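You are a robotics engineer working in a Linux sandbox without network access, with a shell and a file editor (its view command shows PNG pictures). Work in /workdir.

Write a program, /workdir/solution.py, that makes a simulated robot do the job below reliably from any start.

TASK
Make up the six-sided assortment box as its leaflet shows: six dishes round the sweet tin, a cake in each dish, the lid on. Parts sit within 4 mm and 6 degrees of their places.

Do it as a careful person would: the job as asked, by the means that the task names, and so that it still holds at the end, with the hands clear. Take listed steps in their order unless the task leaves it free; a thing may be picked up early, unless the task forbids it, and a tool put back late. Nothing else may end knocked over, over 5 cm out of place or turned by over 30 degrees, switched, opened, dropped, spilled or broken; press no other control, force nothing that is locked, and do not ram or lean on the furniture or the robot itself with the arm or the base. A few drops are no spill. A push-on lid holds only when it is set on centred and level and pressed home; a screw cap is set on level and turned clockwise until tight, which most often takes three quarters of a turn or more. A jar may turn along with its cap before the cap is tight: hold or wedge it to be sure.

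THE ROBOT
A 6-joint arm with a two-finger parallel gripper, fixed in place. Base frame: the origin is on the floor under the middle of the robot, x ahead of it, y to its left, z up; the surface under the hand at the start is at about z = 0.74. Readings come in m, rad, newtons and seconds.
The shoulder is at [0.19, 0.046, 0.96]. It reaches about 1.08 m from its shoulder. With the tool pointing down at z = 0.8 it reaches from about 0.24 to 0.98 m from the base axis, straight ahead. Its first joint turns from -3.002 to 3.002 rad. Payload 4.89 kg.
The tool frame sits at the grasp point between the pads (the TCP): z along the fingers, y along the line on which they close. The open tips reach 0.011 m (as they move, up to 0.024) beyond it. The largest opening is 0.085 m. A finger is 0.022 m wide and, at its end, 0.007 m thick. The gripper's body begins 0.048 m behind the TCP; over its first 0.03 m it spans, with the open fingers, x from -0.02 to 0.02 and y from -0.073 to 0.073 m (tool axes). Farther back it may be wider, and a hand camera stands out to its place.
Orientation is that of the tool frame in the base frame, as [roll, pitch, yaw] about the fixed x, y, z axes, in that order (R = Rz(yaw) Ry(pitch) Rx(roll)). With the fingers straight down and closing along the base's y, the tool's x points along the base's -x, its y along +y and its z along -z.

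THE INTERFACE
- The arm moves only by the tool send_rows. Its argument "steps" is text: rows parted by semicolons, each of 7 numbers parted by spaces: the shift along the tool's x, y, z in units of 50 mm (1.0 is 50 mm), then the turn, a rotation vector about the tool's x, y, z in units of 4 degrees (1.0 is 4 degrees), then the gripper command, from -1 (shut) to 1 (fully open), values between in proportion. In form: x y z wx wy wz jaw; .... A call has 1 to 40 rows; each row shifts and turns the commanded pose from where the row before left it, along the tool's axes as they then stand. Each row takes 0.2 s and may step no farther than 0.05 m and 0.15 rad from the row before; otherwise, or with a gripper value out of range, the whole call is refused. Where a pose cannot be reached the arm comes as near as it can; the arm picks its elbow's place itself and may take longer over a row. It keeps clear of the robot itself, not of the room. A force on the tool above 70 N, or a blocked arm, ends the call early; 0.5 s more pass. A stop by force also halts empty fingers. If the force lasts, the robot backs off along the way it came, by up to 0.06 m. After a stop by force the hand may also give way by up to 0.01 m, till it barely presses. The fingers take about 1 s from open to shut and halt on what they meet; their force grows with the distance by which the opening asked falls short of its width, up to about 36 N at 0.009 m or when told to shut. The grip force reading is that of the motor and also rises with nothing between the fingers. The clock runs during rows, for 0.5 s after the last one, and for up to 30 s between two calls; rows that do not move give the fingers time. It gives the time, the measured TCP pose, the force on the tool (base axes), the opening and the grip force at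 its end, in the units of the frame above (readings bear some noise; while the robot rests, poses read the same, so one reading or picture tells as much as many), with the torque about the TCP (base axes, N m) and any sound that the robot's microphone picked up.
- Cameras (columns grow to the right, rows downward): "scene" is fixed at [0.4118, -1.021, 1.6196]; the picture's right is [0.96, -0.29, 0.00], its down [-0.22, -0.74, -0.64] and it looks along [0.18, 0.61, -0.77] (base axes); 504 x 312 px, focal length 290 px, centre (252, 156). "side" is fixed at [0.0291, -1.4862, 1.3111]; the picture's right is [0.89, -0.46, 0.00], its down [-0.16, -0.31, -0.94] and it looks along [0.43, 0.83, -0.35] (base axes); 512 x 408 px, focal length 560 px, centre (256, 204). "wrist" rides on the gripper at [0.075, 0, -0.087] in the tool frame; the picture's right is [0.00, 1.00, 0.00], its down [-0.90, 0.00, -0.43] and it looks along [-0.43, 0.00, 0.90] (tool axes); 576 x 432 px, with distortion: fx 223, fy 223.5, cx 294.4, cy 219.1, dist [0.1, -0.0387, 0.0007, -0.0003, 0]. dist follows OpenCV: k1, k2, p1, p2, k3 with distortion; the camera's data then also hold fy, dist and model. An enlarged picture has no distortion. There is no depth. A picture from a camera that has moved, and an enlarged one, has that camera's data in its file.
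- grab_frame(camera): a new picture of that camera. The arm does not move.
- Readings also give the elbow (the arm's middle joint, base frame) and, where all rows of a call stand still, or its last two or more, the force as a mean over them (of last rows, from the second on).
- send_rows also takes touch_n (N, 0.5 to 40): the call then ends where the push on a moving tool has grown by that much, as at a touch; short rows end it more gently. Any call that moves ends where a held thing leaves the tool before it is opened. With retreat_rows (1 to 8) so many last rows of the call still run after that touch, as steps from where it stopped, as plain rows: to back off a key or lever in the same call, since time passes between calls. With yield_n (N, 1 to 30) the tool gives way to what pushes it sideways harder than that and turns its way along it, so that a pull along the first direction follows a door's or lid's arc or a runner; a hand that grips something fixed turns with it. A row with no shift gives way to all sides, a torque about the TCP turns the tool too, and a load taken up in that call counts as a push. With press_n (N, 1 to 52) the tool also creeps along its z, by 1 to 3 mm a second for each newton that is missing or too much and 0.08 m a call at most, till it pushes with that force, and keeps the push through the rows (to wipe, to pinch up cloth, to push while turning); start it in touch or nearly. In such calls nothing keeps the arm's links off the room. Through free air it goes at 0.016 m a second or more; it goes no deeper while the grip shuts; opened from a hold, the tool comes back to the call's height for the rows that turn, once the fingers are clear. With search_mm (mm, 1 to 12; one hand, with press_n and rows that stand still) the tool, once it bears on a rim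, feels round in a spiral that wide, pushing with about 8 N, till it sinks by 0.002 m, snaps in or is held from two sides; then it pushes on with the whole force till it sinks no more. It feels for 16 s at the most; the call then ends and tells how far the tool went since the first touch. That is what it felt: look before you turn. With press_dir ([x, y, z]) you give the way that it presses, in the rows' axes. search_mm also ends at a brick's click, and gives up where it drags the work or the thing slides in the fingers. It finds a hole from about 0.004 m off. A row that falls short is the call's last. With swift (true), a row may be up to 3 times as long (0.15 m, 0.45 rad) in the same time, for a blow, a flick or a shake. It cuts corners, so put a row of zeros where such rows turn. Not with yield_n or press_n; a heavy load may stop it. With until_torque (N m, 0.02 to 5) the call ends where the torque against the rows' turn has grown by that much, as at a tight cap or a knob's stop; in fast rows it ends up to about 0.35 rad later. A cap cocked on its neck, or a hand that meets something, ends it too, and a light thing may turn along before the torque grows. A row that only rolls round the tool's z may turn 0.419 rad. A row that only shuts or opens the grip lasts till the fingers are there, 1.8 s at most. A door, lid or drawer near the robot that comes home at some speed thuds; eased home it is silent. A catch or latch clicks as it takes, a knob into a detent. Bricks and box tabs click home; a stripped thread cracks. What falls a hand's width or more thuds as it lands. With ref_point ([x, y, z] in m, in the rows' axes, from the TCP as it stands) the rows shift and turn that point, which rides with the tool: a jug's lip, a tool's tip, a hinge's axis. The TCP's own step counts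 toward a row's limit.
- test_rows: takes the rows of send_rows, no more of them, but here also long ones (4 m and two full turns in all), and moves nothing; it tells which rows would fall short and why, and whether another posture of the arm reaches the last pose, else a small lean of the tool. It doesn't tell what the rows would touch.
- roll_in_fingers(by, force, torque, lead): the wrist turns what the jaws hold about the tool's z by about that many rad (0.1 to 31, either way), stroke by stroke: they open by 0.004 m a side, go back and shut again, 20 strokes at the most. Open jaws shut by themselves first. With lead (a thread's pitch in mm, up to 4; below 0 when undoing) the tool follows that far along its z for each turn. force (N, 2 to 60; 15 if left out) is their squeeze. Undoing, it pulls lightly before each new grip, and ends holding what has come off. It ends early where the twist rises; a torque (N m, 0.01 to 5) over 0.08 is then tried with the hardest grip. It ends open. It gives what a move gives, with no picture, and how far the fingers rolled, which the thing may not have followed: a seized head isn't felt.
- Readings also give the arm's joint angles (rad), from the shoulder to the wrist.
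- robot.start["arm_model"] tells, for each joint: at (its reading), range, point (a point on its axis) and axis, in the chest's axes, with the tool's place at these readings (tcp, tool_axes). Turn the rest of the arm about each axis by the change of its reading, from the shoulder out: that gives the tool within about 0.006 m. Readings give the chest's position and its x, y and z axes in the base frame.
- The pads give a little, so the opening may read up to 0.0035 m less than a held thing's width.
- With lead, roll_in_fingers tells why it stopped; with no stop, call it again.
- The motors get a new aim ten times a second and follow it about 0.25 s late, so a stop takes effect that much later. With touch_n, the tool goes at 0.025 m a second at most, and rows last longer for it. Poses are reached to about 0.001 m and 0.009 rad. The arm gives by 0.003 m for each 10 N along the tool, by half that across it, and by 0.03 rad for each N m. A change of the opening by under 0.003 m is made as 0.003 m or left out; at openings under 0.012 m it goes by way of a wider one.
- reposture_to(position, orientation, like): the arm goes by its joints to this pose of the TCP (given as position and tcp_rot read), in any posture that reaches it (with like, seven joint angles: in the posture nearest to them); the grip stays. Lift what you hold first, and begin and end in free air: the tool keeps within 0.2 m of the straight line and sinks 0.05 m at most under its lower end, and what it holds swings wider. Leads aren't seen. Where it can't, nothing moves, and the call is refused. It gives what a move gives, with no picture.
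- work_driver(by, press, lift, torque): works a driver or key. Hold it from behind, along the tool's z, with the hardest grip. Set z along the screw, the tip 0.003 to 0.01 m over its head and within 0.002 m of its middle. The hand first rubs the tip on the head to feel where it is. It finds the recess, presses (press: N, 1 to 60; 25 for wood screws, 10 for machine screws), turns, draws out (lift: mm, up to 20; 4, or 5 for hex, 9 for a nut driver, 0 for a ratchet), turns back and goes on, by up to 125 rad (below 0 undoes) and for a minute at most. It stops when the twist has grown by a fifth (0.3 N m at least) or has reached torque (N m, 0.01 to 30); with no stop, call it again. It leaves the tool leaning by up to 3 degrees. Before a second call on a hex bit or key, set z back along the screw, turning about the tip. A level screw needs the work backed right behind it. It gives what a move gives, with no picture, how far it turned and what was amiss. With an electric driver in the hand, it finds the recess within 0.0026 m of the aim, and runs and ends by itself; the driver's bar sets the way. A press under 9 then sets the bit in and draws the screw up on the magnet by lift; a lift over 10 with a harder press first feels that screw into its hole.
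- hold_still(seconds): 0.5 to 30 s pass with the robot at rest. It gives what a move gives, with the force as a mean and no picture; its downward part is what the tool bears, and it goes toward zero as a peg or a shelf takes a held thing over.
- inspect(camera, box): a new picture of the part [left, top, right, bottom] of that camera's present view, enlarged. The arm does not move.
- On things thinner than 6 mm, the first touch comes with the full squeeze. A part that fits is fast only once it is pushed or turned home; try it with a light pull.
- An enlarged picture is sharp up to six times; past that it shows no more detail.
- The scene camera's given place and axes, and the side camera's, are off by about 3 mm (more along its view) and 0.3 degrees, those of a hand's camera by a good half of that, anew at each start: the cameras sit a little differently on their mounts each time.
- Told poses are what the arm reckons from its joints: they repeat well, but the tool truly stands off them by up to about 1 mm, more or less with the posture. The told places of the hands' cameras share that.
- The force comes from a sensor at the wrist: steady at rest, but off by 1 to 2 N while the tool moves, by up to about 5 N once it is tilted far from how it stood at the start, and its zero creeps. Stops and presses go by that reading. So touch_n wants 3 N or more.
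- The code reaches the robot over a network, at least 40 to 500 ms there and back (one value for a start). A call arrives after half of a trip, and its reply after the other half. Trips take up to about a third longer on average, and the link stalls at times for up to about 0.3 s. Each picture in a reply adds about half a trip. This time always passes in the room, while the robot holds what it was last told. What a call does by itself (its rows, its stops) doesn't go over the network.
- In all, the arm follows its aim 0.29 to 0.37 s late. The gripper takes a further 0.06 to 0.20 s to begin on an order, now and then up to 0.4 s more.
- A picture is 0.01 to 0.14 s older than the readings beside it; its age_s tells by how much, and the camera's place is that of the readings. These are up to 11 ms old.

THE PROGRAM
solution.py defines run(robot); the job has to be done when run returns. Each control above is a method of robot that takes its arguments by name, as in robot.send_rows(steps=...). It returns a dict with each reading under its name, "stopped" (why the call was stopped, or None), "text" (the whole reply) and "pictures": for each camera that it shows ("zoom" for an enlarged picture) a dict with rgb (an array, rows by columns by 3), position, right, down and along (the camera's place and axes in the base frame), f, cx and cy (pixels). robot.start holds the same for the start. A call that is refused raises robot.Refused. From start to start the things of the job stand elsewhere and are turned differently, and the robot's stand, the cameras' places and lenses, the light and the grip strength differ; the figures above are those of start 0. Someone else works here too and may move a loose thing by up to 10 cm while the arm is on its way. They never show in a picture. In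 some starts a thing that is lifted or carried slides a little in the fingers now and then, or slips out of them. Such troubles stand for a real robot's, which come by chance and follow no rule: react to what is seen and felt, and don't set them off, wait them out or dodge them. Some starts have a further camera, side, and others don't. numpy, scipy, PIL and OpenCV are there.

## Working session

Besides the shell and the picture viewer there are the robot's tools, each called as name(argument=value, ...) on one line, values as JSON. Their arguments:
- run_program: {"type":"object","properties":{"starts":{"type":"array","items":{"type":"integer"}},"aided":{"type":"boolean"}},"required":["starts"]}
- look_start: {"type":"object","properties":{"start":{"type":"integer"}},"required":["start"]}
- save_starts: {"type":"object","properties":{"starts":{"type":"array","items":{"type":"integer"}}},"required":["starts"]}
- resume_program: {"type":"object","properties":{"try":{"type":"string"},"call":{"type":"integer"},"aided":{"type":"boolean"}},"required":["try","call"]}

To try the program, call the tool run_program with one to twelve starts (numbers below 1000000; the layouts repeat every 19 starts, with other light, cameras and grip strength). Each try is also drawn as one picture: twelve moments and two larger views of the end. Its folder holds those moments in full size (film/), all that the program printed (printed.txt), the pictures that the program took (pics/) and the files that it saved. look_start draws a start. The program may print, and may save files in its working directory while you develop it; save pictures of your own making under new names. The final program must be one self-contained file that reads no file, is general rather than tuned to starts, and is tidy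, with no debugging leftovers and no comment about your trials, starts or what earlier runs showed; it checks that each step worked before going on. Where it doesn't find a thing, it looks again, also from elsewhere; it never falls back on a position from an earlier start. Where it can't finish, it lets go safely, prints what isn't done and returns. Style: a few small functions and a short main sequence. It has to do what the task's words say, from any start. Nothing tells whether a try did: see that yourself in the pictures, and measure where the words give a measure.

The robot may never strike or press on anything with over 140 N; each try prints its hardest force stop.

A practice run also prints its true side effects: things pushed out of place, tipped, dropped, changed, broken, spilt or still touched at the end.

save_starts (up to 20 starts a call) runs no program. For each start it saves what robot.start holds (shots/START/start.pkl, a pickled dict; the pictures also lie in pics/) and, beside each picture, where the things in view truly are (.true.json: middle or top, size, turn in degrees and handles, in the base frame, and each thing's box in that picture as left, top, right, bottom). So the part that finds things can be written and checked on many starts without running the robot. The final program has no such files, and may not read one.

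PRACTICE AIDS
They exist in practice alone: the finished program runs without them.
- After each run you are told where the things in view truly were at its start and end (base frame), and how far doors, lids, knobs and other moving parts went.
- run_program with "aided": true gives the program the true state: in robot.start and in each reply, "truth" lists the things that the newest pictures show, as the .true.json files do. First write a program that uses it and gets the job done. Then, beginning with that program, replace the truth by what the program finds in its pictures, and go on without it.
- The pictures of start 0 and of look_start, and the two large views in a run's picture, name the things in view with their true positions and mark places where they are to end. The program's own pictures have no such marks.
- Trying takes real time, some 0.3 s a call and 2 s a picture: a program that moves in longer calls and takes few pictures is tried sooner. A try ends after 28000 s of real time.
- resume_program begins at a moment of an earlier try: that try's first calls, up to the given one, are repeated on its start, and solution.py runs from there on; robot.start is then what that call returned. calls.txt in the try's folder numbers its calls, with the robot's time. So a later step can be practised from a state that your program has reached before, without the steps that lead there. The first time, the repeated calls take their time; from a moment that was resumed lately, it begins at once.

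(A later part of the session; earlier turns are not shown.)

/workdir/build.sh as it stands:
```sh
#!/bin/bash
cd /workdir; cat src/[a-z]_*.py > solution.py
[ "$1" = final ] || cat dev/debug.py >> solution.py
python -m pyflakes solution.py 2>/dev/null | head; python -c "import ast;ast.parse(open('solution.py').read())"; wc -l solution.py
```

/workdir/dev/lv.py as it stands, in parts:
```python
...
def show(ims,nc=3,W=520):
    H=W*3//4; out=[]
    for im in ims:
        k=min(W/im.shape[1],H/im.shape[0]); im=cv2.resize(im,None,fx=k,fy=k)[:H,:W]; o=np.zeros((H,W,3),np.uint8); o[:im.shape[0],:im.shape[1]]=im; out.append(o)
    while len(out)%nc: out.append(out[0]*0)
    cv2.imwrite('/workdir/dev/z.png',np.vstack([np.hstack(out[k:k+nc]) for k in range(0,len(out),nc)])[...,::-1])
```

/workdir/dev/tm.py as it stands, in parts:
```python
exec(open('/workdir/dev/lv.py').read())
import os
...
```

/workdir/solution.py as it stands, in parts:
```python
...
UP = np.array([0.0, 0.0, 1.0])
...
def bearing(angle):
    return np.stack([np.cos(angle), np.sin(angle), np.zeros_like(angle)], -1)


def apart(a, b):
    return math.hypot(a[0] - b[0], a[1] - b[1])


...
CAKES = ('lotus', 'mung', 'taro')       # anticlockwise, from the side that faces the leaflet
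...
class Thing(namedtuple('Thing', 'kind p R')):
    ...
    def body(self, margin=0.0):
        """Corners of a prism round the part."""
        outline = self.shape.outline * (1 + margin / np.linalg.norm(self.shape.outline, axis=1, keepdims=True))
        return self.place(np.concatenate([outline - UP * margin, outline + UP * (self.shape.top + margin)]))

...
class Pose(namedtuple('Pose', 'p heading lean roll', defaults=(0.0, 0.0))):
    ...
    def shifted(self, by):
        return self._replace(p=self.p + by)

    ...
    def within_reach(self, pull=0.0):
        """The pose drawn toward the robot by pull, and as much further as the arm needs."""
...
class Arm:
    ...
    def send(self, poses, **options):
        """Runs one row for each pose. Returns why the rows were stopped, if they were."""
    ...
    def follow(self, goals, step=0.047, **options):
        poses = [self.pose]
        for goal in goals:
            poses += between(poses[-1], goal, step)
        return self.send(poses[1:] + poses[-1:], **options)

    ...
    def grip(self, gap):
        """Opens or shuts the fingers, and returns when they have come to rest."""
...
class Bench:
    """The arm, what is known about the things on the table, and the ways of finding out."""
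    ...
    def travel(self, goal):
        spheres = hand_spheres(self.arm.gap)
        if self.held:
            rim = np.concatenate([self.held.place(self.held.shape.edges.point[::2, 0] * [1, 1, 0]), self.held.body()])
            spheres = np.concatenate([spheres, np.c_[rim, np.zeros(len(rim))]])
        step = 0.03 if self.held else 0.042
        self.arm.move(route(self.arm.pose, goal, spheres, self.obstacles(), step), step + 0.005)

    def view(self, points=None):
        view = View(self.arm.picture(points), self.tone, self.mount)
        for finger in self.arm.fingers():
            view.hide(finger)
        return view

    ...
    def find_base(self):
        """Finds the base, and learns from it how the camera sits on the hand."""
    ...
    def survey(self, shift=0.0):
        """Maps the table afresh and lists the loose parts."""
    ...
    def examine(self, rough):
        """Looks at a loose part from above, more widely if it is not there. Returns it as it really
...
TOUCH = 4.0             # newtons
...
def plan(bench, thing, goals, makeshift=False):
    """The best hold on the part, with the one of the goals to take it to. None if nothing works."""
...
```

run_program(starts=[38,39,40,41,42,43,44,45,46,47])

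```text
start 38: the program ran to its end; ended at 825 s after 438 calls; force stops 0; side effects: none; picture: runs/035_start38/film.png
truly, at the start (base frame, m): assortment box base middle [0.811, -0.381, 0.752], turned -94.0 degrees; wedge dish middle [0.597, -0.171, 0.749], turned 66.0 degrees; wedge dish middle [0.528, 0.0, 0.749], turned 147.0 degrees; wedge dish middle [0.733, -0.123, 0.749], turned 84.0 degrees; wedge dish middle [0.719, 0.049, 0.749], turned -70.0 degrees; wedge dish middle [0.89, -0.146, 0.749], turned -79.0 degrees; wedge dish middle [0.87, 0.008, 0.749], turned 106.0 degrees; lotus cake middle [0.583, -0.328, 0.755], turned 160.0 degrees; mung bean cake middle [0.531, -0.761, 0.755], turned -84.0 degrees; taro cake middle [0.497, -0.364, 0.755], turned -162.0 degrees; lotus cake middle [0.61, -0.439, 0.761], turned 158.0 degrees; mung bean cake middle [0.478, -0.48, 0.755], turned -153.0 degrees; taro cake middle [0.522, -0.678, 0.755], turned -97.0 degrees; round sweet tin middle [0.83, -0.674, 0.762], turned -88.0 degrees; assortment box lid middle [0.83, -0.635, 0.778], turned -60.0 degrees; flat sweet carton middle [0.79, 0.22, 0.785], turned 0.0 degrees
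truly, at the end (base frame, m): assortment box base middle [0.812, -0.381, 0.752], turned -94.0 degrees; wedge dish middle [0.851, -0.323, 0.754], turned -34.0 degrees; wedge dish middle [0.842, -0.445, 0.754], turned -154.0 degrees; wedge dish middle [0.881, -0.386, 0.754], turned -94.0 degrees; wedge dish middle [0.771, -0.438, 0.754], turned 146.0 degrees; wedge dish middle [0.781, -0.318, 0.754], turned 26.0 degrees; wedge dish middle [0.742, -0.376, 0.754], turned 86.0 degrees; lotus cake middle [0.738, -0.376, 0.764], turned 146.0 degrees; mung bean cake middle [0.769, -0.444, 0.764], turned -95.0 degrees; taro cake middle [0.781, -0.315, 0.764], turned -155.0 degrees; lotus cake middle [0.887, -0.386, 0.764], turned 26.0 degrees; mung bean cake middle [0.853, -0.32, 0.764], turned -154.0 degrees; taro cake middle [0.844, -0.45, 0.764], turned -94.0 degrees; round sweet tin middle [0.812, -0.382, 0.767], turned -92.0 degrees; assortment box lid middle [0.812, -0.382, 0.79], turned -34.0 degrees; cake board middle [0.632, -0.56, 0.743], turned -90.0 degrees
Part 8: the lotus is not in the fingers.
Part 11: the lotus is not in the fingers.

start 39: the program ran to its end; ended at 749 s after 428 calls; force stops 0; side effects: none; picture: runs/035_start39/film.png
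truly, at the start (base frame, m): assortment box base middle [0.763, 0.089, 0.752], turned -93.0 degrees; wedge dish middle [0.531, 0.35, 0.749], turned -59.0 degrees; wedge dish middle [0.545, 0.501, 0.749], turned 90.0 degrees; wedge dish middle [0.716, 0.319, 0.749], turned 103.0 degrees; wedge dish middle [0.689, 0.478, 0.749], turned -112.0 degrees; wedge dish middle [0.834, 0.323, 0.749], turned -91.0 degrees; wedge dish middle [0.928, 0.479, 0.749], turned 118.0 degrees; lotus cake middle [0.462, 0.142, 0.755], turned -150.0 degrees; mung bean cake middle [0.485, -0.144, 0.755], turned 123.0 degrees; taro cake middle [0.576, -0.241, 0.761], turned -174.0 degrees; lotus cake middle [0.482, -0.009, 0.755], turned -22.0 degrees; mung bean cake middle [0.587, 0.163, 0.755], turned 31.0 degrees; taro cake middle [0.547, -0.307, 0.76], turned 100.0 degrees; round sweet tin middle [0.783, -0.224, 0.762], turned -93.0 degrees; assortment box lid middle [0.78, -0.185, 0.778], turned -60.0 degrees; cake board middle [0.582, -0.11, 0.743], turned -90.0 degrees
truly, at the end (base frame, m): assortment box base middle [0.761, 0.088, 0.752], turned -94.0 degrees; wedge dish middle [0.73, 0.151, 0.754], turned 26.0 degrees; wedge dish middle [0.723, 0.03, 0.754], turned 146.0 degrees; wedge dish middle [0.831, 0.085, 0.754], turned -94.0 degrees; wedge dish middle [0.691, 0.094, 0.754], turned 86.0 degrees; wedge dish middle [0.8, 0.147, 0.754], turned -34.0 degrees; wedge dish middle [0.792, 0.026, 0.754], turned -154.0 degrees; lotus cake middle [0.687, 0.094, 0.764], turned -154.0 degrees; mung bean cake middle [0.72, 0.026, 0.764], turned 147.0 degrees; taro cake middle [0.728, 0.156, 0.764], turned -155.0 degrees; lotus cake middle [0.836, 0.084, 0.764], turned -34.0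 degrees; mung bean cake middle [0.804, 0.15, 0.764], turned 27.0 degrees; taro cake middle [0.794, 0.02, 0.764], turned 146.0 degrees; round sweet tin middle [0.761, 0.089, 0.767], turned -97.0 degrees; assortment box lid middle [0.761, 0.088, 0.79], turned -33.0 degrees; cake board middle [0.582, -0.11, 0.743], turned -90.0 degrees

start 40: the program ran to its end; ended at 895 s after 470 calls; force stops 0; side effects: none; picture: runs/035_start40/film.png
truly, at the start (base frame, m): assortment box base middle [0.766, -0.304, 0.752], turned -88.0 degrees; wedge dish middle [0.431, -0.099, 0.749], turned 153.0 degrees; wedge dish middle [0.464, 0.072, 0.749], turned 165.0 degrees; wedge dish middle [0.693, -0.071, 0.749], turned 100.0 degrees; wedge dish middle [0.656, 0.1, 0.749], turned -56.0 degrees; wedge dish middle [0.83, -0.015, 0.749], turned 24.0 degrees; wedge dish middle [0.991, 0.067, 0.749], turned 159.0 degrees; lotus cake middle [0.573, -0.2, 0.755], turned 140.0 degrees; mung bean cake middle [0.395, -0.523, 0.755], turned -20.0 degrees; taro cake middle [0.601, -0.302, 0.761], turned 2.0 degrees; lotus cake middle [0.429, -0.435, 0.755], turned 60.0 degrees; mung bean cake middle [0.478, -0.248, 0.755], turned 115.0 degrees; taro cake middle [0.471, -0.733, 0.755], turned -140.0 degrees; round sweet tin middle [0.739, -0.636, 0.762], turned -68.0 degrees; assortment box lid middle [0.78, -0.585, 0.778], turned -60.0 degrees
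truly, at the end (base frame, m): assortment box base middle [0.764, -0.303, 0.752], turned -88.0 degrees; wedge dish middle [0.801, -0.363, 0.754], turned -148.0 degrees; wedge dish middle [0.694, -0.305, 0.754], turned 92.0 degrees; wedge dish middle [0.797, -0.241, 0.754], turned -28.0 degrees; wedge dish middle [0.726, -0.244, 0.754], turned 32.0 degrees; wedge dish middle [0.834, -0.3, 0.754], turned -88.0 degrees; wedge dish middle [0.73, -0.365, 0.754], turned 152.0 degrees; lotus cake middle [0.839, -0.3, 0.764], turned 152.0 degrees; mung bean cake middle [0.729, -0.37, 0.764], turned -28.0 degrees; taro cake middle [0.724, -0.24, 0.764], turned -28.0 degrees; lotus cake middle [0.69, -0.307, 0.764], turned 32.0 degrees; mung bean cake middle [0.799, -0.236, 0.764], turned 92.0 degrees; taro cake middle [0.804, -0.367, 0.764], turned -148.0 degrees; round sweet tin middle [0.764, -0.303, 0.767], turned -65.0 degrees; assortment box lid middle [0.764, -0.304, 0.79], turned -88.0 degrees; cake board middle [0.582, -0.51, 0.743], turned -90.0 degrees
Part 1: the move was stopped: stopped in row 19: the held thing left the tool; the commanded pose is now the measured one.
Part 3: the dish no longer lies where it was.

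start 41: the program ran to its end; ended at 568 s after 346 calls; force stops 0; side effects: none; picture: runs/035_start41/film.png
truly, at the start (base frame, m): assortment box base middle [0.827, -0.025, 0.752], turned -87.0 degrees; wedge dish middle [0.527, 0.121, 0.749], turned 26.0 degrees; wedge dish middle [0.54, 0.262, 0.749], turned 179.0 degrees; wedge dish middle [0.695, 0.196, 0.749], turned 150.0 degrees; wedge dish middle [0.68, 0.395, 0.749], turned -30.0 degrees; wedge dish middle [0.855, 0.226, 0.749], turned -115.0 degrees; wedge dish middle [1.013, 0.332, 0.749], turned -101.0 degrees; lotus cake middle [0.654, 0.007, 0.761], turned 173.0 degrees; mung bean cake middle [0.624, -0.33, 0.761], turned 88.0 degrees; taro cake middle [0.632, -0.172, 0.761], turned -90.0 degrees; lotus cake middle [0.589, -0.461, 0.755], turned 4.0 degrees; mung bean cake middle [0.522, -0.092, 0.755], turned -39.0 degrees; taro cake middle [0.504, -0.18, 0.755], turned -103.0 degrees; round sweet tin middle [0.524, -0.331, 0.762], turned 42.0 degrees; assortment box lid middle [0.83, -0.285, 0.778], turned -60.0 degrees; cake board middle [0.632, -0.21, 0.743], turned -90.0 degrees
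truly, at the end (base frame, m): assortment box base middle [0.827, -0.024, 0.752], turned -88.0 degrees; wedge dish middle [0.79, 0.035, 0.754], turned 32.0 degrees; wedge dish middle [0.758, -0.025, 0.754], turned 93.0 degrees; wedge dish middle [0.86, 0.038, 0.754], turned -28.0 degrees; wedge dish middle [0.794, -0.085, 0.754], turned 152.0 degrees; wedge dish middle [0.897, -0.022, 0.754], turned -88.0 degrees; wedge dish middle [0.864, -0.084, 0.754], turned -148.0 degrees; lotus cake middle [0.903, -0.021, 0.764], turned 152.0 degrees; mung bean cake middle [0.793, -0.088, 0.764], turned 93.0 degrees; taro cake middle [0.787, 0.04, 0.764], turned -88.0 degrees; lotus cake middle [0.753, -0.027, 0.764], turned 33.0 degrees; mung bean cake middle [0.863, 0.043, 0.764], turned -28.0 degrees; taro cake middle [0.867, -0.087, 0.764], turned -88.0 degrees; round sweet tin middle [0.827, -0.023, 0.767], turned 43.0 degrees; assortment box lid middle [0.827, -0.024, 0.79], turned -88.0 degrees; assortment box leaflet middle [1.064, 0.0, 0.873], turned -90.0 degrees

start 42: the program ran to its end; ended at 909 s after 468 calls; force stops 0; side effects: none; picture: runs/035_start42/film.png
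truly, at the start (base frame, m): assortment box base middle [0.819, -0.053, 0.752], turned -88.0 degrees; wedge dish middle [0.61, 0.175, 0.749], turned -116.0 degrees; wedge dish middle [0.648, 0.328, 0.749], turned 89.0 degrees; wedge dish middle [0.784, 0.189, 0.749], turned -92.0 degrees; wedge dish middle [0.766, 0.346, 0.749], turned 111.0 degrees; wedge dish middle [0.901, 0.181, 0.749], turned 101.0 degrees; wedge dish middle [0.915, 0.336, 0.749], turned -3.0 degrees; lotus cake middle [0.588, -0.317, 0.758], turned 86.0 degrees; mung bean cake middle [0.592, -0.377, 0.759], turned -90.0 degrees; taro cake middle [0.607, -0.173, 0.761], turned -2.0 degrees; lotus cake middle [0.54, -0.203, 0.755], turned 115.0 degrees; mung bean cake middle [0.544, 0.034, 0.755], turned -130.0 degrees; taro cake middle [0.479, -0.37, 0.755], turned 155.0 degrees; round sweet tin middle [0.85, -0.383, 0.762], turned -81.0 degrees; assortment box lid middle [0.83, -0.335, 0.778], turned -60.0 degrees
truly, at the end (base frame, m): assortment box base middle [0.819, -0.053, 0.752], turned -88.0 degrees; wedge dish middle [0.852, 0.008, 0.754], turned -28.0 degrees; wedge dish middle [0.749, -0.055, 0.754], turned 92.0 degrees; wedge dish middle [0.888, -0.052, 0.754], turned -87.0 degrees; wedge dish middle [0.782, 0.006, 0.754], turned 32.0 degrees; wedge dish middle [0.785, -0.115, 0.754], turned 152.0 degrees; wedge dish middle [0.856, -0.112, 0.754], turned -148.0 degrees; lotus cake middle [0.743, -0.056, 0.764], turned 92.0 degrees; mung bean cake middle [0.784, -0.119, 0.764], turned 151.0 degrees; taro cake middle [0.779, 0.01, 0.764], turned -27.0 degrees; lotus cake middle [0.894, -0.051, 0.764], turned 92.0 degrees; mung bean cake middle [0.854, 0.013, 0.764], turned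 -147.0 degrees; taro cake middle [0.86, -0.117, 0.764], turned 153.0 degrees; round sweet tin middle [0.819, -0.053, 0.767], turned -73.0 degrees; assortment box lid middle [0.818, -0.054, 0.79], turned -88.0 degrees; cake board middle [0.632, -0.26, 0.743], turned -90.0 degrees
Part 7: the move was stopped: stopped in row 5: the held thing left the tool; the commanded pose is now the measured one.
Part 13: the move was stopped: stopped in row 12: the held thing left the tool; the commanded pose is now the measured one.

start 43: the program ran to its end; ended at 2717 s after 1224 calls; force stops 0; side effects: none; picture: runs/035_start43/film.png
truly, at the start (base frame, m): assortment box base middle [0.752, 0.093, 0.752], turned -88.0 degrees; wedge dish middle [0.472, 0.282, 0.749], turned -90.0 degrees; wedge dish middle [0.559, 0.481, 0.749], turned 30.0 degrees; wedge dish middle [0.691, 0.318, 0.749], turned 107.0 degrees; wedge dish middle [0.718, 0.502, 0.749], turned -77.0 degrees; wedge dish middle [0.827, 0.339, 0.749], turned 74.0 degrees; wedge dish middle [0.987, 0.433, 0.749], turned -136.0 degrees; lotus cake middle [0.504, 0.112, 0.755], turned 172.0 degrees; mung bean cake middle [0.582, -0.224, 0.761], turned -90.0 degrees; taro cake middle [0.496, -0.077, 0.755], turned -126.0 degrees; lotus cake middle [0.504, -0.17, 0.755], turned -111.0 degrees; mung bean cake middle [0.494, 0.001, 0.755], turned -49.0 degrees; taro cake middle [0.504, -0.258, 0.755], turned 114.0 degrees; round sweet tin middle [0.428, -0.216, 0.762], turned 95.0 degrees; assortment box lid middle [0.78, -0.185, 0.778], turned -60.0 degrees; cake board middle [0.582, -0.11, 0.743], turned -90.0 degrees
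truly, at the end (base frame, m): assortment box base middle [0.752, 0.094, 0.752], turned -89.0 degrees; wedge dish middle [0.715, 0.153, 0.754], turned 31.0 degrees; wedge dish middle [0.684, 0.092, 0.754], turned 91.0 degrees; wedge dish middle [0.821, 0.096, 0.754], turned -89.0 degrees; wedge dish middle [0.718, 0.032, 0.754], turned 151.0 degrees; wedge dish middle [0.785, 0.155, 0.754], turned -29.0 degrees; wedge dish middle [0.788, 0.034, 0.754], turned -149.0 degrees; lotus cake middle [0.691, 0.092, 0.764], turned -41.0 degrees; mung bean cake middle [0.582, -0.224, 0.761], turned -90.0 degrees; taro cake middle [0.713, 0.158, 0.764], turned -86.0 degrees; lotus cake middle [0.827, 0.096, 0.764], turned -150.0 degrees; mung bean cake middle [0.788, 0.16, 0.764], turned -30.0 degrees; taro cake middle [0.504, -0.258, 0.755], turned 114.0 degrees; round sweet tin middle [0.752, 0.094, 0.767], turned 95.0 degrees; assortment box lid middle [0.78, -0.185, 0.778], turned -60.0 degrees; flat sweet carton middle [0.74, -0.47, 0.785], turned -180.0 degrees
Part 6: the move was stopped: stopped in row 5: the held thing left the tool; the commanded pose is now the measured one.
Part 8: the move was stopped: stopped in row 9: the held thing left the tool; the commanded pose is now the measured one.
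Part 8: the move was stopped: stopped in row 5: the held thing left the tool; the commanded pose is now the measured one.
Part 9: the mung is not in the fingers.
Part 11: no lotus was found.
Part 11: no lotus was found.
Part 11: no lotus was found.
Part 11: no lotus was found.
Part 11: no lotus was found.
Part 11: no lotus was found.
Part 11: no lotus was found.
Part 11: no lotus was found.
Part 11: no lotus was found.
Part 11: no lotus was found.
Part 11: no lotus was found.
Part 11: no lotus was found.
Part 11: no lotus was found.
Part 11: no lotus was found.
Not done: the lotus could not be put in its place. Still to pack: lotus, mung, taro, lid

start 44: the program ran to its end; ended at 699 s after 351 calls; force stops 0; side effects: none; picture: runs/035_start44/film.png
truly, at the start (base frame, m): assortment box base middle [0.768, -0.329, 0.752], turned -87.0 degrees; wedge dish middle [0.455, -0.205, 0.749], turned -179.0 degrees; wedge dish middle [0.614, 0.078, 0.749], turned 96.0 degrees; wedge dish middle [0.708, -0.085, 0.749], turned -172.0 degrees; wedge dish middle [0.74, 0.049, 0.749], turned -87.0 degrees; wedge dish middle [0.398, -0.074, 0.749], turned -82.0 degrees; wedge dish middle [1.017, -0.003, 0.749], turned -103.0 degrees; lotus cake middle [0.587, -0.364, 0.761], turned -98.0 degrees; mung bean cake middle [0.54, -0.463, 0.759], turned 75.0 degrees; taro cake middle [0.491, -0.318, 0.755], turned -124.0 degrees; lotus cake middle [0.483, -0.75, 0.755], turned 176.0 degrees; mung bean cake middle [0.479, -0.393, 0.755], turned -71.0 degrees; taro cake middle [0.451, -0.647, 0.755], turned 104.0 degrees; round sweet tin middle [0.71, -0.749, 0.762], turned -56.0 degrees; assortment box lid middle [0.78, -0.585, 0.778], turned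 -60.0 degrees; cake board middle [0.582, -0.51, 0.743], turned -90.0 degrees
truly, at the end (base frame, m): assortment box base middle [0.767, -0.33, 0.752], turned -88.0 degrees; wedge dish middle [0.731, -0.27, 0.754], turned 32.0 degrees; wedge dish middle [0.734, -0.391, 0.754], turned 152.0 degrees; wedge dish middle [0.837, -0.328, 0.754], turned -88.0 degrees; wedge dish middle [0.8, -0.268, 0.754], turned -28.0 degrees; wedge dish middle [0.697, -0.332, 0.754], turned 92.0 degrees; wedge dish middle [0.805, -0.389, 0.754], turned -148.0 degrees; lotus cake middle [0.843, -0.327, 0.764], turned -88.0 degrees; mung bean cake middle [0.802, -0.264, 0.764], turned 95.0 degrees; taro cake middle [0.729, -0.267, 0.764], turned -149.0 degrees; lotus cake middle [0.692, -0.332, 0.764], turned 153.0 degrees; mung bean cake middle [0.733, -0.397, 0.764], turned -88.0 degrees; taro cake middle [0.807, -0.393, 0.764], turned 92.0 degrees; round sweet tin middle [0.768, -0.33, 0.767], turned -54.0 degrees; assortment box lid middle [0.767, -0.33, 0.79], turned -28.0 degrees; assortment box leaflet middle [1.014, -0.3, 0.873], turned -90.0 degrees

start 45: the program ran to its end; ended at 600 s after 366 calls; force stops 0; side effects: none; picture: runs/035_start45/film.png
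truly, at the start (base frame, m): assortment box base middle [0.691, 0.38, 0.752], turned -48.0 degrees; wedge dish middle [0.345, 0.393, 0.749], turned -11.0 degrees; wedge dish middle [0.247, 0.514, 0.749], turned -111.0 degrees; wedge dish middle [0.465, 0.499, 0.749], turned 127.0 degrees; wedge dish middle [0.365, 0.663, 0.749], turned -54.0 degrees; wedge dish middle [0.575, 0.614, 0.749], turned -46.0 degrees; wedge dish middle [0.58, 0.83, 0.749], turned -42.0 degrees; lotus cake middle [0.492, 0.341, 0.755], turned -146.0 degrees; mung bean cake middle [0.614, 0.075, 0.755], turned 118.0 degrees; taro cake middle [0.441, 0.217, 0.755], turned -163.0 degrees; lotus cake middle [0.728, 0.095, 0.761], turned -45.0 degrees; mung bean cake middle [0.603, 0.225, 0.761], turned -140.0 degrees; taro cake middle [0.801, -0.114, 0.755], turned -161.0 degrees; round sweet tin middle [0.722, -0.063, 0.762], turned -159.0 degrees; assortment box lid middle [0.895, 0.208, 0.778], turned -15.0 degrees; flat sweet carton middle [0.262, 0.785, 0.785], turned 45.0 degrees
truly, at the end (base frame, m): assortment box base middle [0.691, 0.379, 0.752], turned -48.0 degrees; wedge dish middle [0.624, 0.401, 0.754], turned 72.0 degrees; wedge dish middle [0.757, 0.356, 0.754], turned -108.0 degrees; wedge dish middle [0.677, 0.447, 0.754], turned 12.0 degrees; wedge dish middle [0.638, 0.333, 0.754], turned 132.0 degrees; wedge dish middle [0.744, 0.424, 0.754], turned -48.0 degrees; wedge dish middle [0.704, 0.31, 0.754], turned -168.0 degrees; lotus cake middle [0.747, 0.43, 0.764], turned -169.0 degrees; mung bean cake middle [0.706, 0.306, 0.764], turned 133.0 degrees; taro cake middle [0.619, 0.403, 0.764], turned -166.0 degrees; lotus cake middle [0.635, 0.329, 0.764],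 turned -48.0 degrees; mung bean cake middle [0.675, 0.453, 0.764], turned -108.0 degrees; taro cake middle [0.762, 0.356, 0.764], turned -168.0 degrees; round sweet tin middle [0.691, 0.379, 0.767], turned -148.0 degrees; assortment box lid middle [0.691, 0.379, 0.79], turned 12.0 degrees; cake board middle [0.701, 0.121, 0.743], turned -45.0 degrees
Part 5: the dish no longer lies where it was.

start 46: the program ran to its end; ended at 806 s after 481 calls; force stops 0; side effects: none; picture: runs/035_start46/film.png
truly, at the start (base frame, m): assortment box base middle [0.816, -0.133, 0.752], turned -88.0 degrees; wedge dish middle [0.66, 0.152, 0.749], turned -84.0 degrees; wedge dish middle [0.427, 0.194, 0.749], turned -97.0 degrees; wedge dish middle [0.585, 0.007, 0.749], turned -3.0 degrees; wedge dish middle [0.82, 0.3, 0.749], turned -89.0 degrees; wedge dish middle [0.905, 0.11, 0.749], turned -93.0 degrees; wedge dish middle [1.032, 0.279, 0.749], turned 57.0 degrees; lotus cake middle [0.75, 0.067, 0.755], turned 57.0 degrees; mung bean cake middle [0.511, -0.427, 0.755], turned 17.0 degrees; taro cake middle [0.477, -0.224, 0.755], turned 130.0 degrees; lotus cake middle [0.507, -0.108, 0.755], turned -50.0 degrees; mung bean cake middle [0.552, 0.112, 0.755], turned -19.0 degrees; taro cake middle [0.599, -0.195, 0.76], turned 55.0 degrees; round sweet tin middle [0.814, -0.462, 0.762], turned -53.0 degrees; assortment box lid middle [0.83, -0.385, 0.778], turned -60.0 degrees; cake board middle [0.632, -0.31, 0.743], turned -90.0 degrees
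truly, at the end (base frame, m): assortment box base middle [0.815, -0.13, 0.752], turned -88.0 degrees; wedge dish middle [0.847, -0.068, 0.754], turned -28.0 degrees; wedge dish middle [0.745, -0.132, 0.754], turned 92.0 degrees; wedge dish middle [0.885, -0.127, 0.754], turned -88.0 degrees; wedge dish middle [0.781, -0.191, 0.754], turned 152.0 degrees; wedge dish middle [0.778, -0.071, 0.754], turned 32.0 degrees; wedge dish middle [0.851, -0.19, 0.754], turned -148.0 degrees; lotus cake middle [0.889, -0.128, 0.764], turned 31.0 degrees; mung bean cake middle [0.781, -0.196, 0.764], turned 32.0 degrees; taro cake middle [0.855, -0.193, 0.764], turned 152.0 degrees; lotus cake middle [0.741, -0.132, 0.764], turned -28.0 degrees; mung bean cake middle [0.851, -0.063, 0.764], turned -28.0 degrees; taro cake middle [0.775, -0.066, 0.764], turned 34.0 degrees; round sweet tin middle [0.816, -0.13, 0.767], turned -51.0 degrees; assortment box lid middle [0.815, -0.13, 0.79], turned -88.0 degrees; assortment box leaflet middle [1.064, -0.1, 0.873], turned -90.0 degrees
Part 4: the dish no longer lies where it was.
Part 12: the mung is not in the fingers.
Part 12: the mung is not in the fingers.

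start 47: the program ran to its end; ended at 620 s after 380 calls; force stops 0; side effects: none; picture: runs/035_start47/film.png
truly, at the start (base frame, m): assortment box base middle [0.87, -0.201, 0.752], turned -89.0 degrees; wedge dish middle [0.622, -0.008, 0.749], turned 88.0 degrees; wedge dish middle [0.56, 0.179, 0.749], turned -7.0 degrees; wedge dish middle [0.836, 0.025, 0.749], turned 91.0 degrees; wedge dish middle [0.773, 0.195, 0.749], turned -83.0 degrees; wedge dish middle [0.948, 0.029, 0.749], turned -101.0 degrees; wedge dish middle [0.893, 0.204, 0.749], turned 84.0 degrees; lotus cake middle [0.555, -0.212, 0.755], turned 66.0 degrees; mung bean cake middle [0.648, -0.373, 0.76], turned 8.0 degrees; taro cake middle [0.472, -0.363, 0.755], turned -141.0 degrees; lotus cake middle [0.663, -0.121, 0.755], turned 139.0 degrees; mung bean cake middle [0.569, -0.29, 0.755], turned -10.0 degrees; taro cake middle [0.668, -0.63, 0.761], turned 141.0 degrees; round sweet tin middle [0.773, -0.594, 0.762], turned -121.0 degrees; assortment box lid middle [0.88, -0.485, 0.778], turned -60.0 degrees; cake board middle [0.682, -0.41, 0.743], turned -90.0 degrees
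truly, at the end (base frame, m): assortment box base middle [0.871, -0.199, 0.752], turned -90.0 degrees; wedge dish middle [0.905, -0.139, 0.754], turned -30.0 degrees; wedge dish middle [0.801, -0.199, 0.754], turned 90.0 degrees; wedge dish middle [0.94, -0.199, 0.754], turned -90.0 degrees; wedge dish middle [0.836, -0.138, 0.754], turned 30.0 degrees; wedge dish middle [0.906, -0.259, 0.754], turned -150.0 degrees; wedge dish middle [0.835, -0.259, 0.754], turned 150.0 degrees; lotus cake middle [0.796, -0.199, 0.764], turned 90.0 degrees; mung bean cake middle [0.909, -0.133, 0.764], turned 30.0 degrees; taro cake middle [0.833, -0.135, 0.764], turned -149.0 degrees; lotus cake middle [0.946, -0.198, 0.764], turned 151.0 degrees; mung bean cake middle [0.834, -0.265, 0.764], turned -29.0 degrees; taro cake middle [0.907, -0.264, 0.764], turned 150.0 degrees; round sweet tin middle [0.87, -0.199, 0.767], turned -121.0 degrees; assortment box lid middle [0.87, -0.2, 0.79], turned -30.0 degrees; assortment box leaflet middle [1.114, -0.2, 0.873], turned -90.0 degrees
```

```bash
cd /workdir; ls runs/035_start43 runs/035_start43/pics | head -12; ls runs/035_start43/pics | wc -l; head -5 runs/035_start43/calls.txt | cut -c1-200; grep -n -i "touch" runs/035_start43/calls.txt | tail -4 | cut -c1-200
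```

```text
runs/035_start43:
calls.txt
film
film.png
pics
printed.txt
solution.py

runs/035_start43/pics:
000_scene.json
000_scene.png
000_side.json
1050
1 0.2 s grab_frame
2 2.2 s send_rows
3 6.3 s send_rows
4 6.7 s inspect
5 9.2 s send_rows
```

View /workdir/runs/035_start43/film.png

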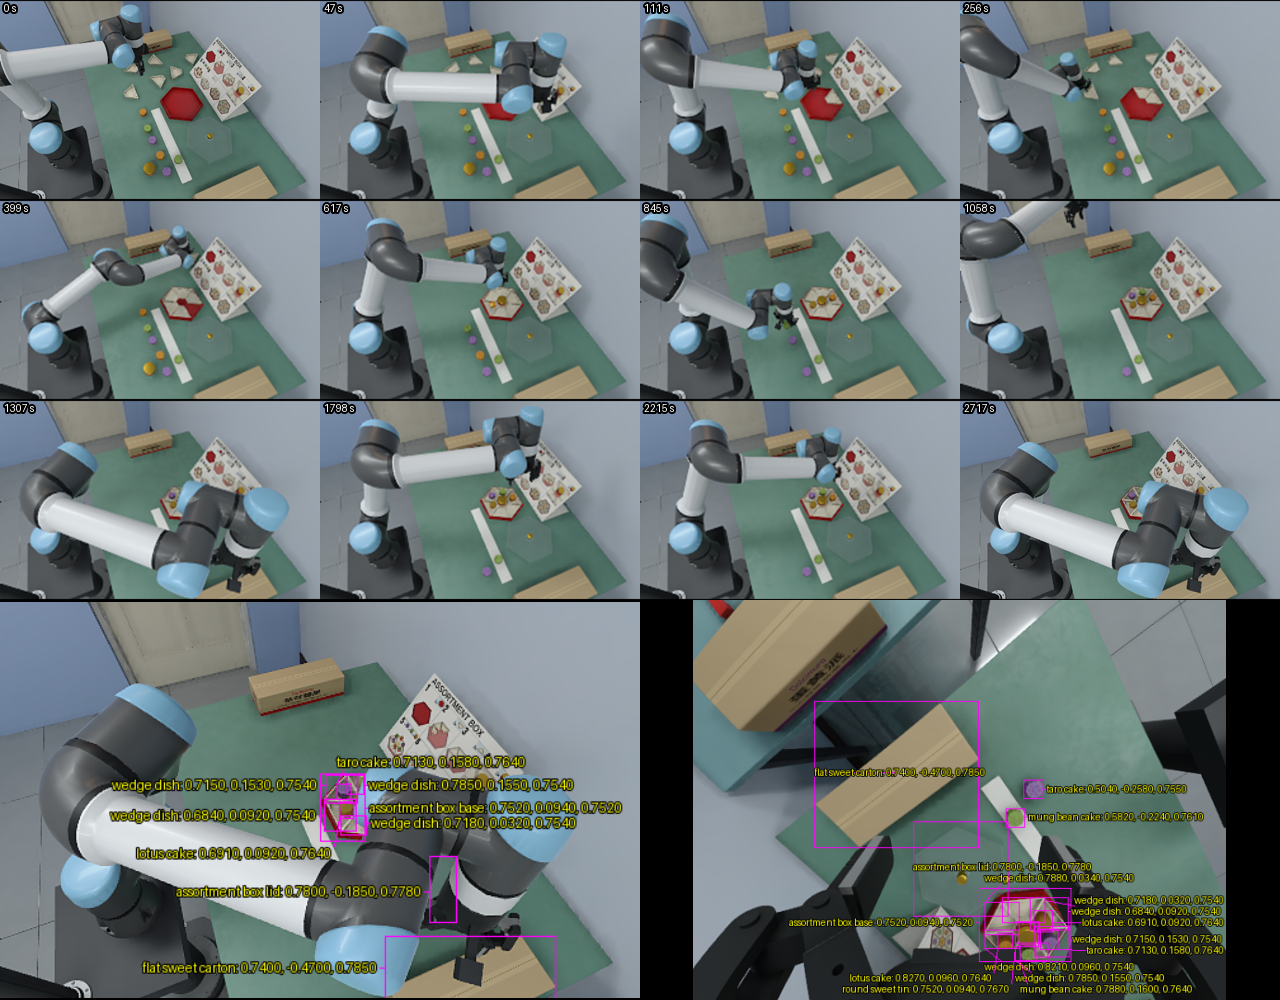

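```bash
cd /workdir && awk '$2>890 && $2<1040 && /inspect/ {printf "%s:%s ", $1,$2}' runs/035_start43/calls.txt; echo; awk '$2<=890 && /inspect|grab/' runs/035_start43/calls.txt | wc -l; ls runs/035_start43/pics/*.png | sed -n '4,6p;170,172p'; cat $(ls runs/035_start43/pics/*.json | sed -n '170p')
```

```text
442:902.3 444:905.2 446:909.5 448:912.4 451:920.5 453:923.4 455:926.3 457:929.2 459:932.0 461:934.9 463:950.8 465:953.6 468:964.0 470:966.8 472:969.8 474:972.7 476:975.6 478:978.4 480:994.0 482:996.9 485:1003.8 487:1006.8 489:1009.6 491:1012.5 493:1015.4 495:1018.3 498:1036.4 500:1039.3 
158
runs/035_start43/pics/001_scene.png
runs/035_start43/pics/005_zoom.png
runs/035_start43/pics/007_zoom.png
runs/035_start43/pics/1276_zoom.png
runs/035_start43/pics/1278_zoom.png
runs/035_start43/pics/127_zoom.png
{"position": [0.6556, -0.3355, 1.219], "right": [-0.9101, 0.4142, 0.0007], "down": [0.3969, 0.8715, 0.2879], "along": [0.1187, 0.2624, -0.9576], "f": 218.1, "cx": 300.5, "cy": 224.7, "age_s": 0.035}
```

```bash
cd /workdir && cat > dev/pm.py <<'EOF'
exec(open('/workdir/dev/lv.py').read())
import os
fs=sorted(glob.glob(f'/workdir/runs/{sys.argv[1]}/pics/*_zoom.png'),key=lambda f:int(os.path.basename(f).split('_')[0]))
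calls=[l.split() for l in open(f'/workdir/runs/{sys.argv[1]}/calls.txt') if 'inspect' in l]
ims=[]
for i in map(int,sys.argv[2].split(',')):
    im=cv2.imread(fs[i])[...,::-1].copy(); cv2.putText(im,f'{i} call {calls[i][0]} {calls[i][1]}s',(5,30),0,1,(255,255,0),2); ims.append(im); print(i,os.path.basename(fs[i]),end='; ')
show(ims,4,390)
EOF
python dev/pm.py 035_start43 150,151,152,153,154,155,157,158
```

```text
150 469_zoom.png; 151 471_zoom.png; 152 473_zoom.png; 153 475_zoom.png; 154 477_zoom.png; 155 482_zoom.png; 157 492_zoom.png; 158 494_zoom.png; 
```

View /workdir/dev/z.png

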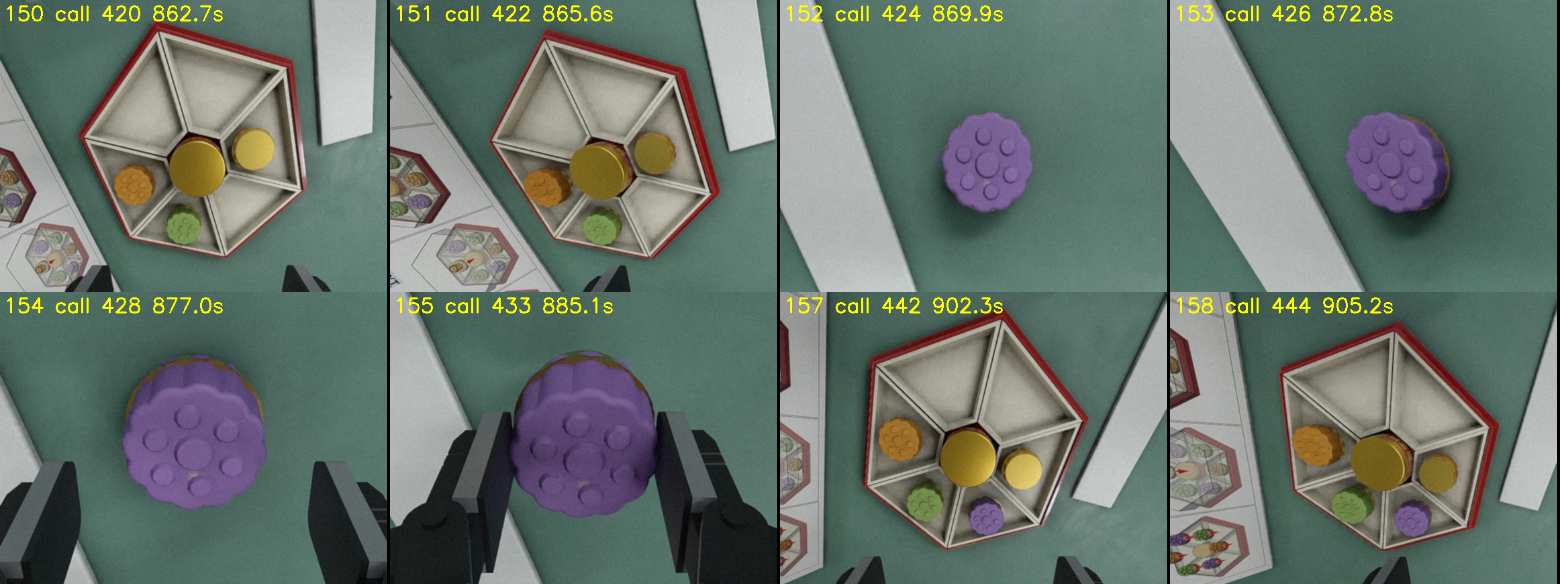

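```bash
cd /workdir && cp solution.py dev/final_035.py && cat > dev/creep.py <<'EOF'


def run(robot):
    import json
    out = open('creep.jsonl', 'w')
    bench = Bench(robot); arm = bench.arm
    bench.find_base(); bench.survey()
    def truth(kind, p):
        tr = arm.now['truth']; tr = tr['things'] if isinstance(tr, dict) else tr
        c = [t for t in tr if kind in t['name']]
        return min(c, key=lambda t: apart(t['centre'], p)) if c else dict(centre=[0, 0, 0], size=[0, 0, 0], tilt=0)
    for n, cake in enumerate([t for t in bench.loose if t.kind in CAKES]):
        try:
            cake = bench.examine(cake)
            way = cake and not cake.lying and cake.tilt < 0.05 and plan(bench, cake, [cake])
            if not way: continue
            take = way[0]; arm.gap = 0.06
            bench.travel(take.shifted(UP * 0.03)); bench.view(cake.body(0.03)); arm.send([arm.pose])
            for gap in (41, 41, 40, 40, 39, 39, 38):
                t = truth(cake.kind, take.p)
                if t['tilt'] > 8 or apart(t['centre'], cake.p) > 0.02: break
                at = take.shifted(np.array(t['centre']) - cake.p - UP * 0.015)
                arm.follow([at], 0.005, touch_n=TOUCH)
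                rec = dict(n=n, kind=cake.kind, gap=gap, size0=t['size'], tr=[])
                def note():
                    u = truth(cake.kind, take.p)
                    rec['tr'].append([round(arm.now['t'], 1), round(arm.now['finger_gap'] * 1e3, 1), arm.now['finger_force'], round((arm.p[2] - at.p[2] - u['centre'][2] + t['centre'][2]) * 1e3, 1), u['tilt'], bool(arm.now['stopped']), [round(x * 1e3) for x in u['size']]])
                arm.grip(gap / 1e3); note()
                arm.follow([at.shifted(UP * 0.006), at.shifted(UP * 0.02)], 0.015); note()
                for k in range(5):
                    arm.follow([at.shifted(UP * 0.02 + bearing(k * 2.0) * 0.008)], 0.004); note()
                arm.follow([at], 0.003, touch_n=TOUCH)
                arm.grip(0.06); arm.follow([at.shifted(UP * 0.02)], 0.01); note()
                print(json.dumps(rec), file=out, flush=True)
            arm.follow([arm.pose.shifted(UP * 0.04).within_reach()], 0.02)
        except Trouble as e:
            print(e)
EOF
./build.sh final; cat dev/creep.py >> solution.py
```

```text
1361 solution.py
```

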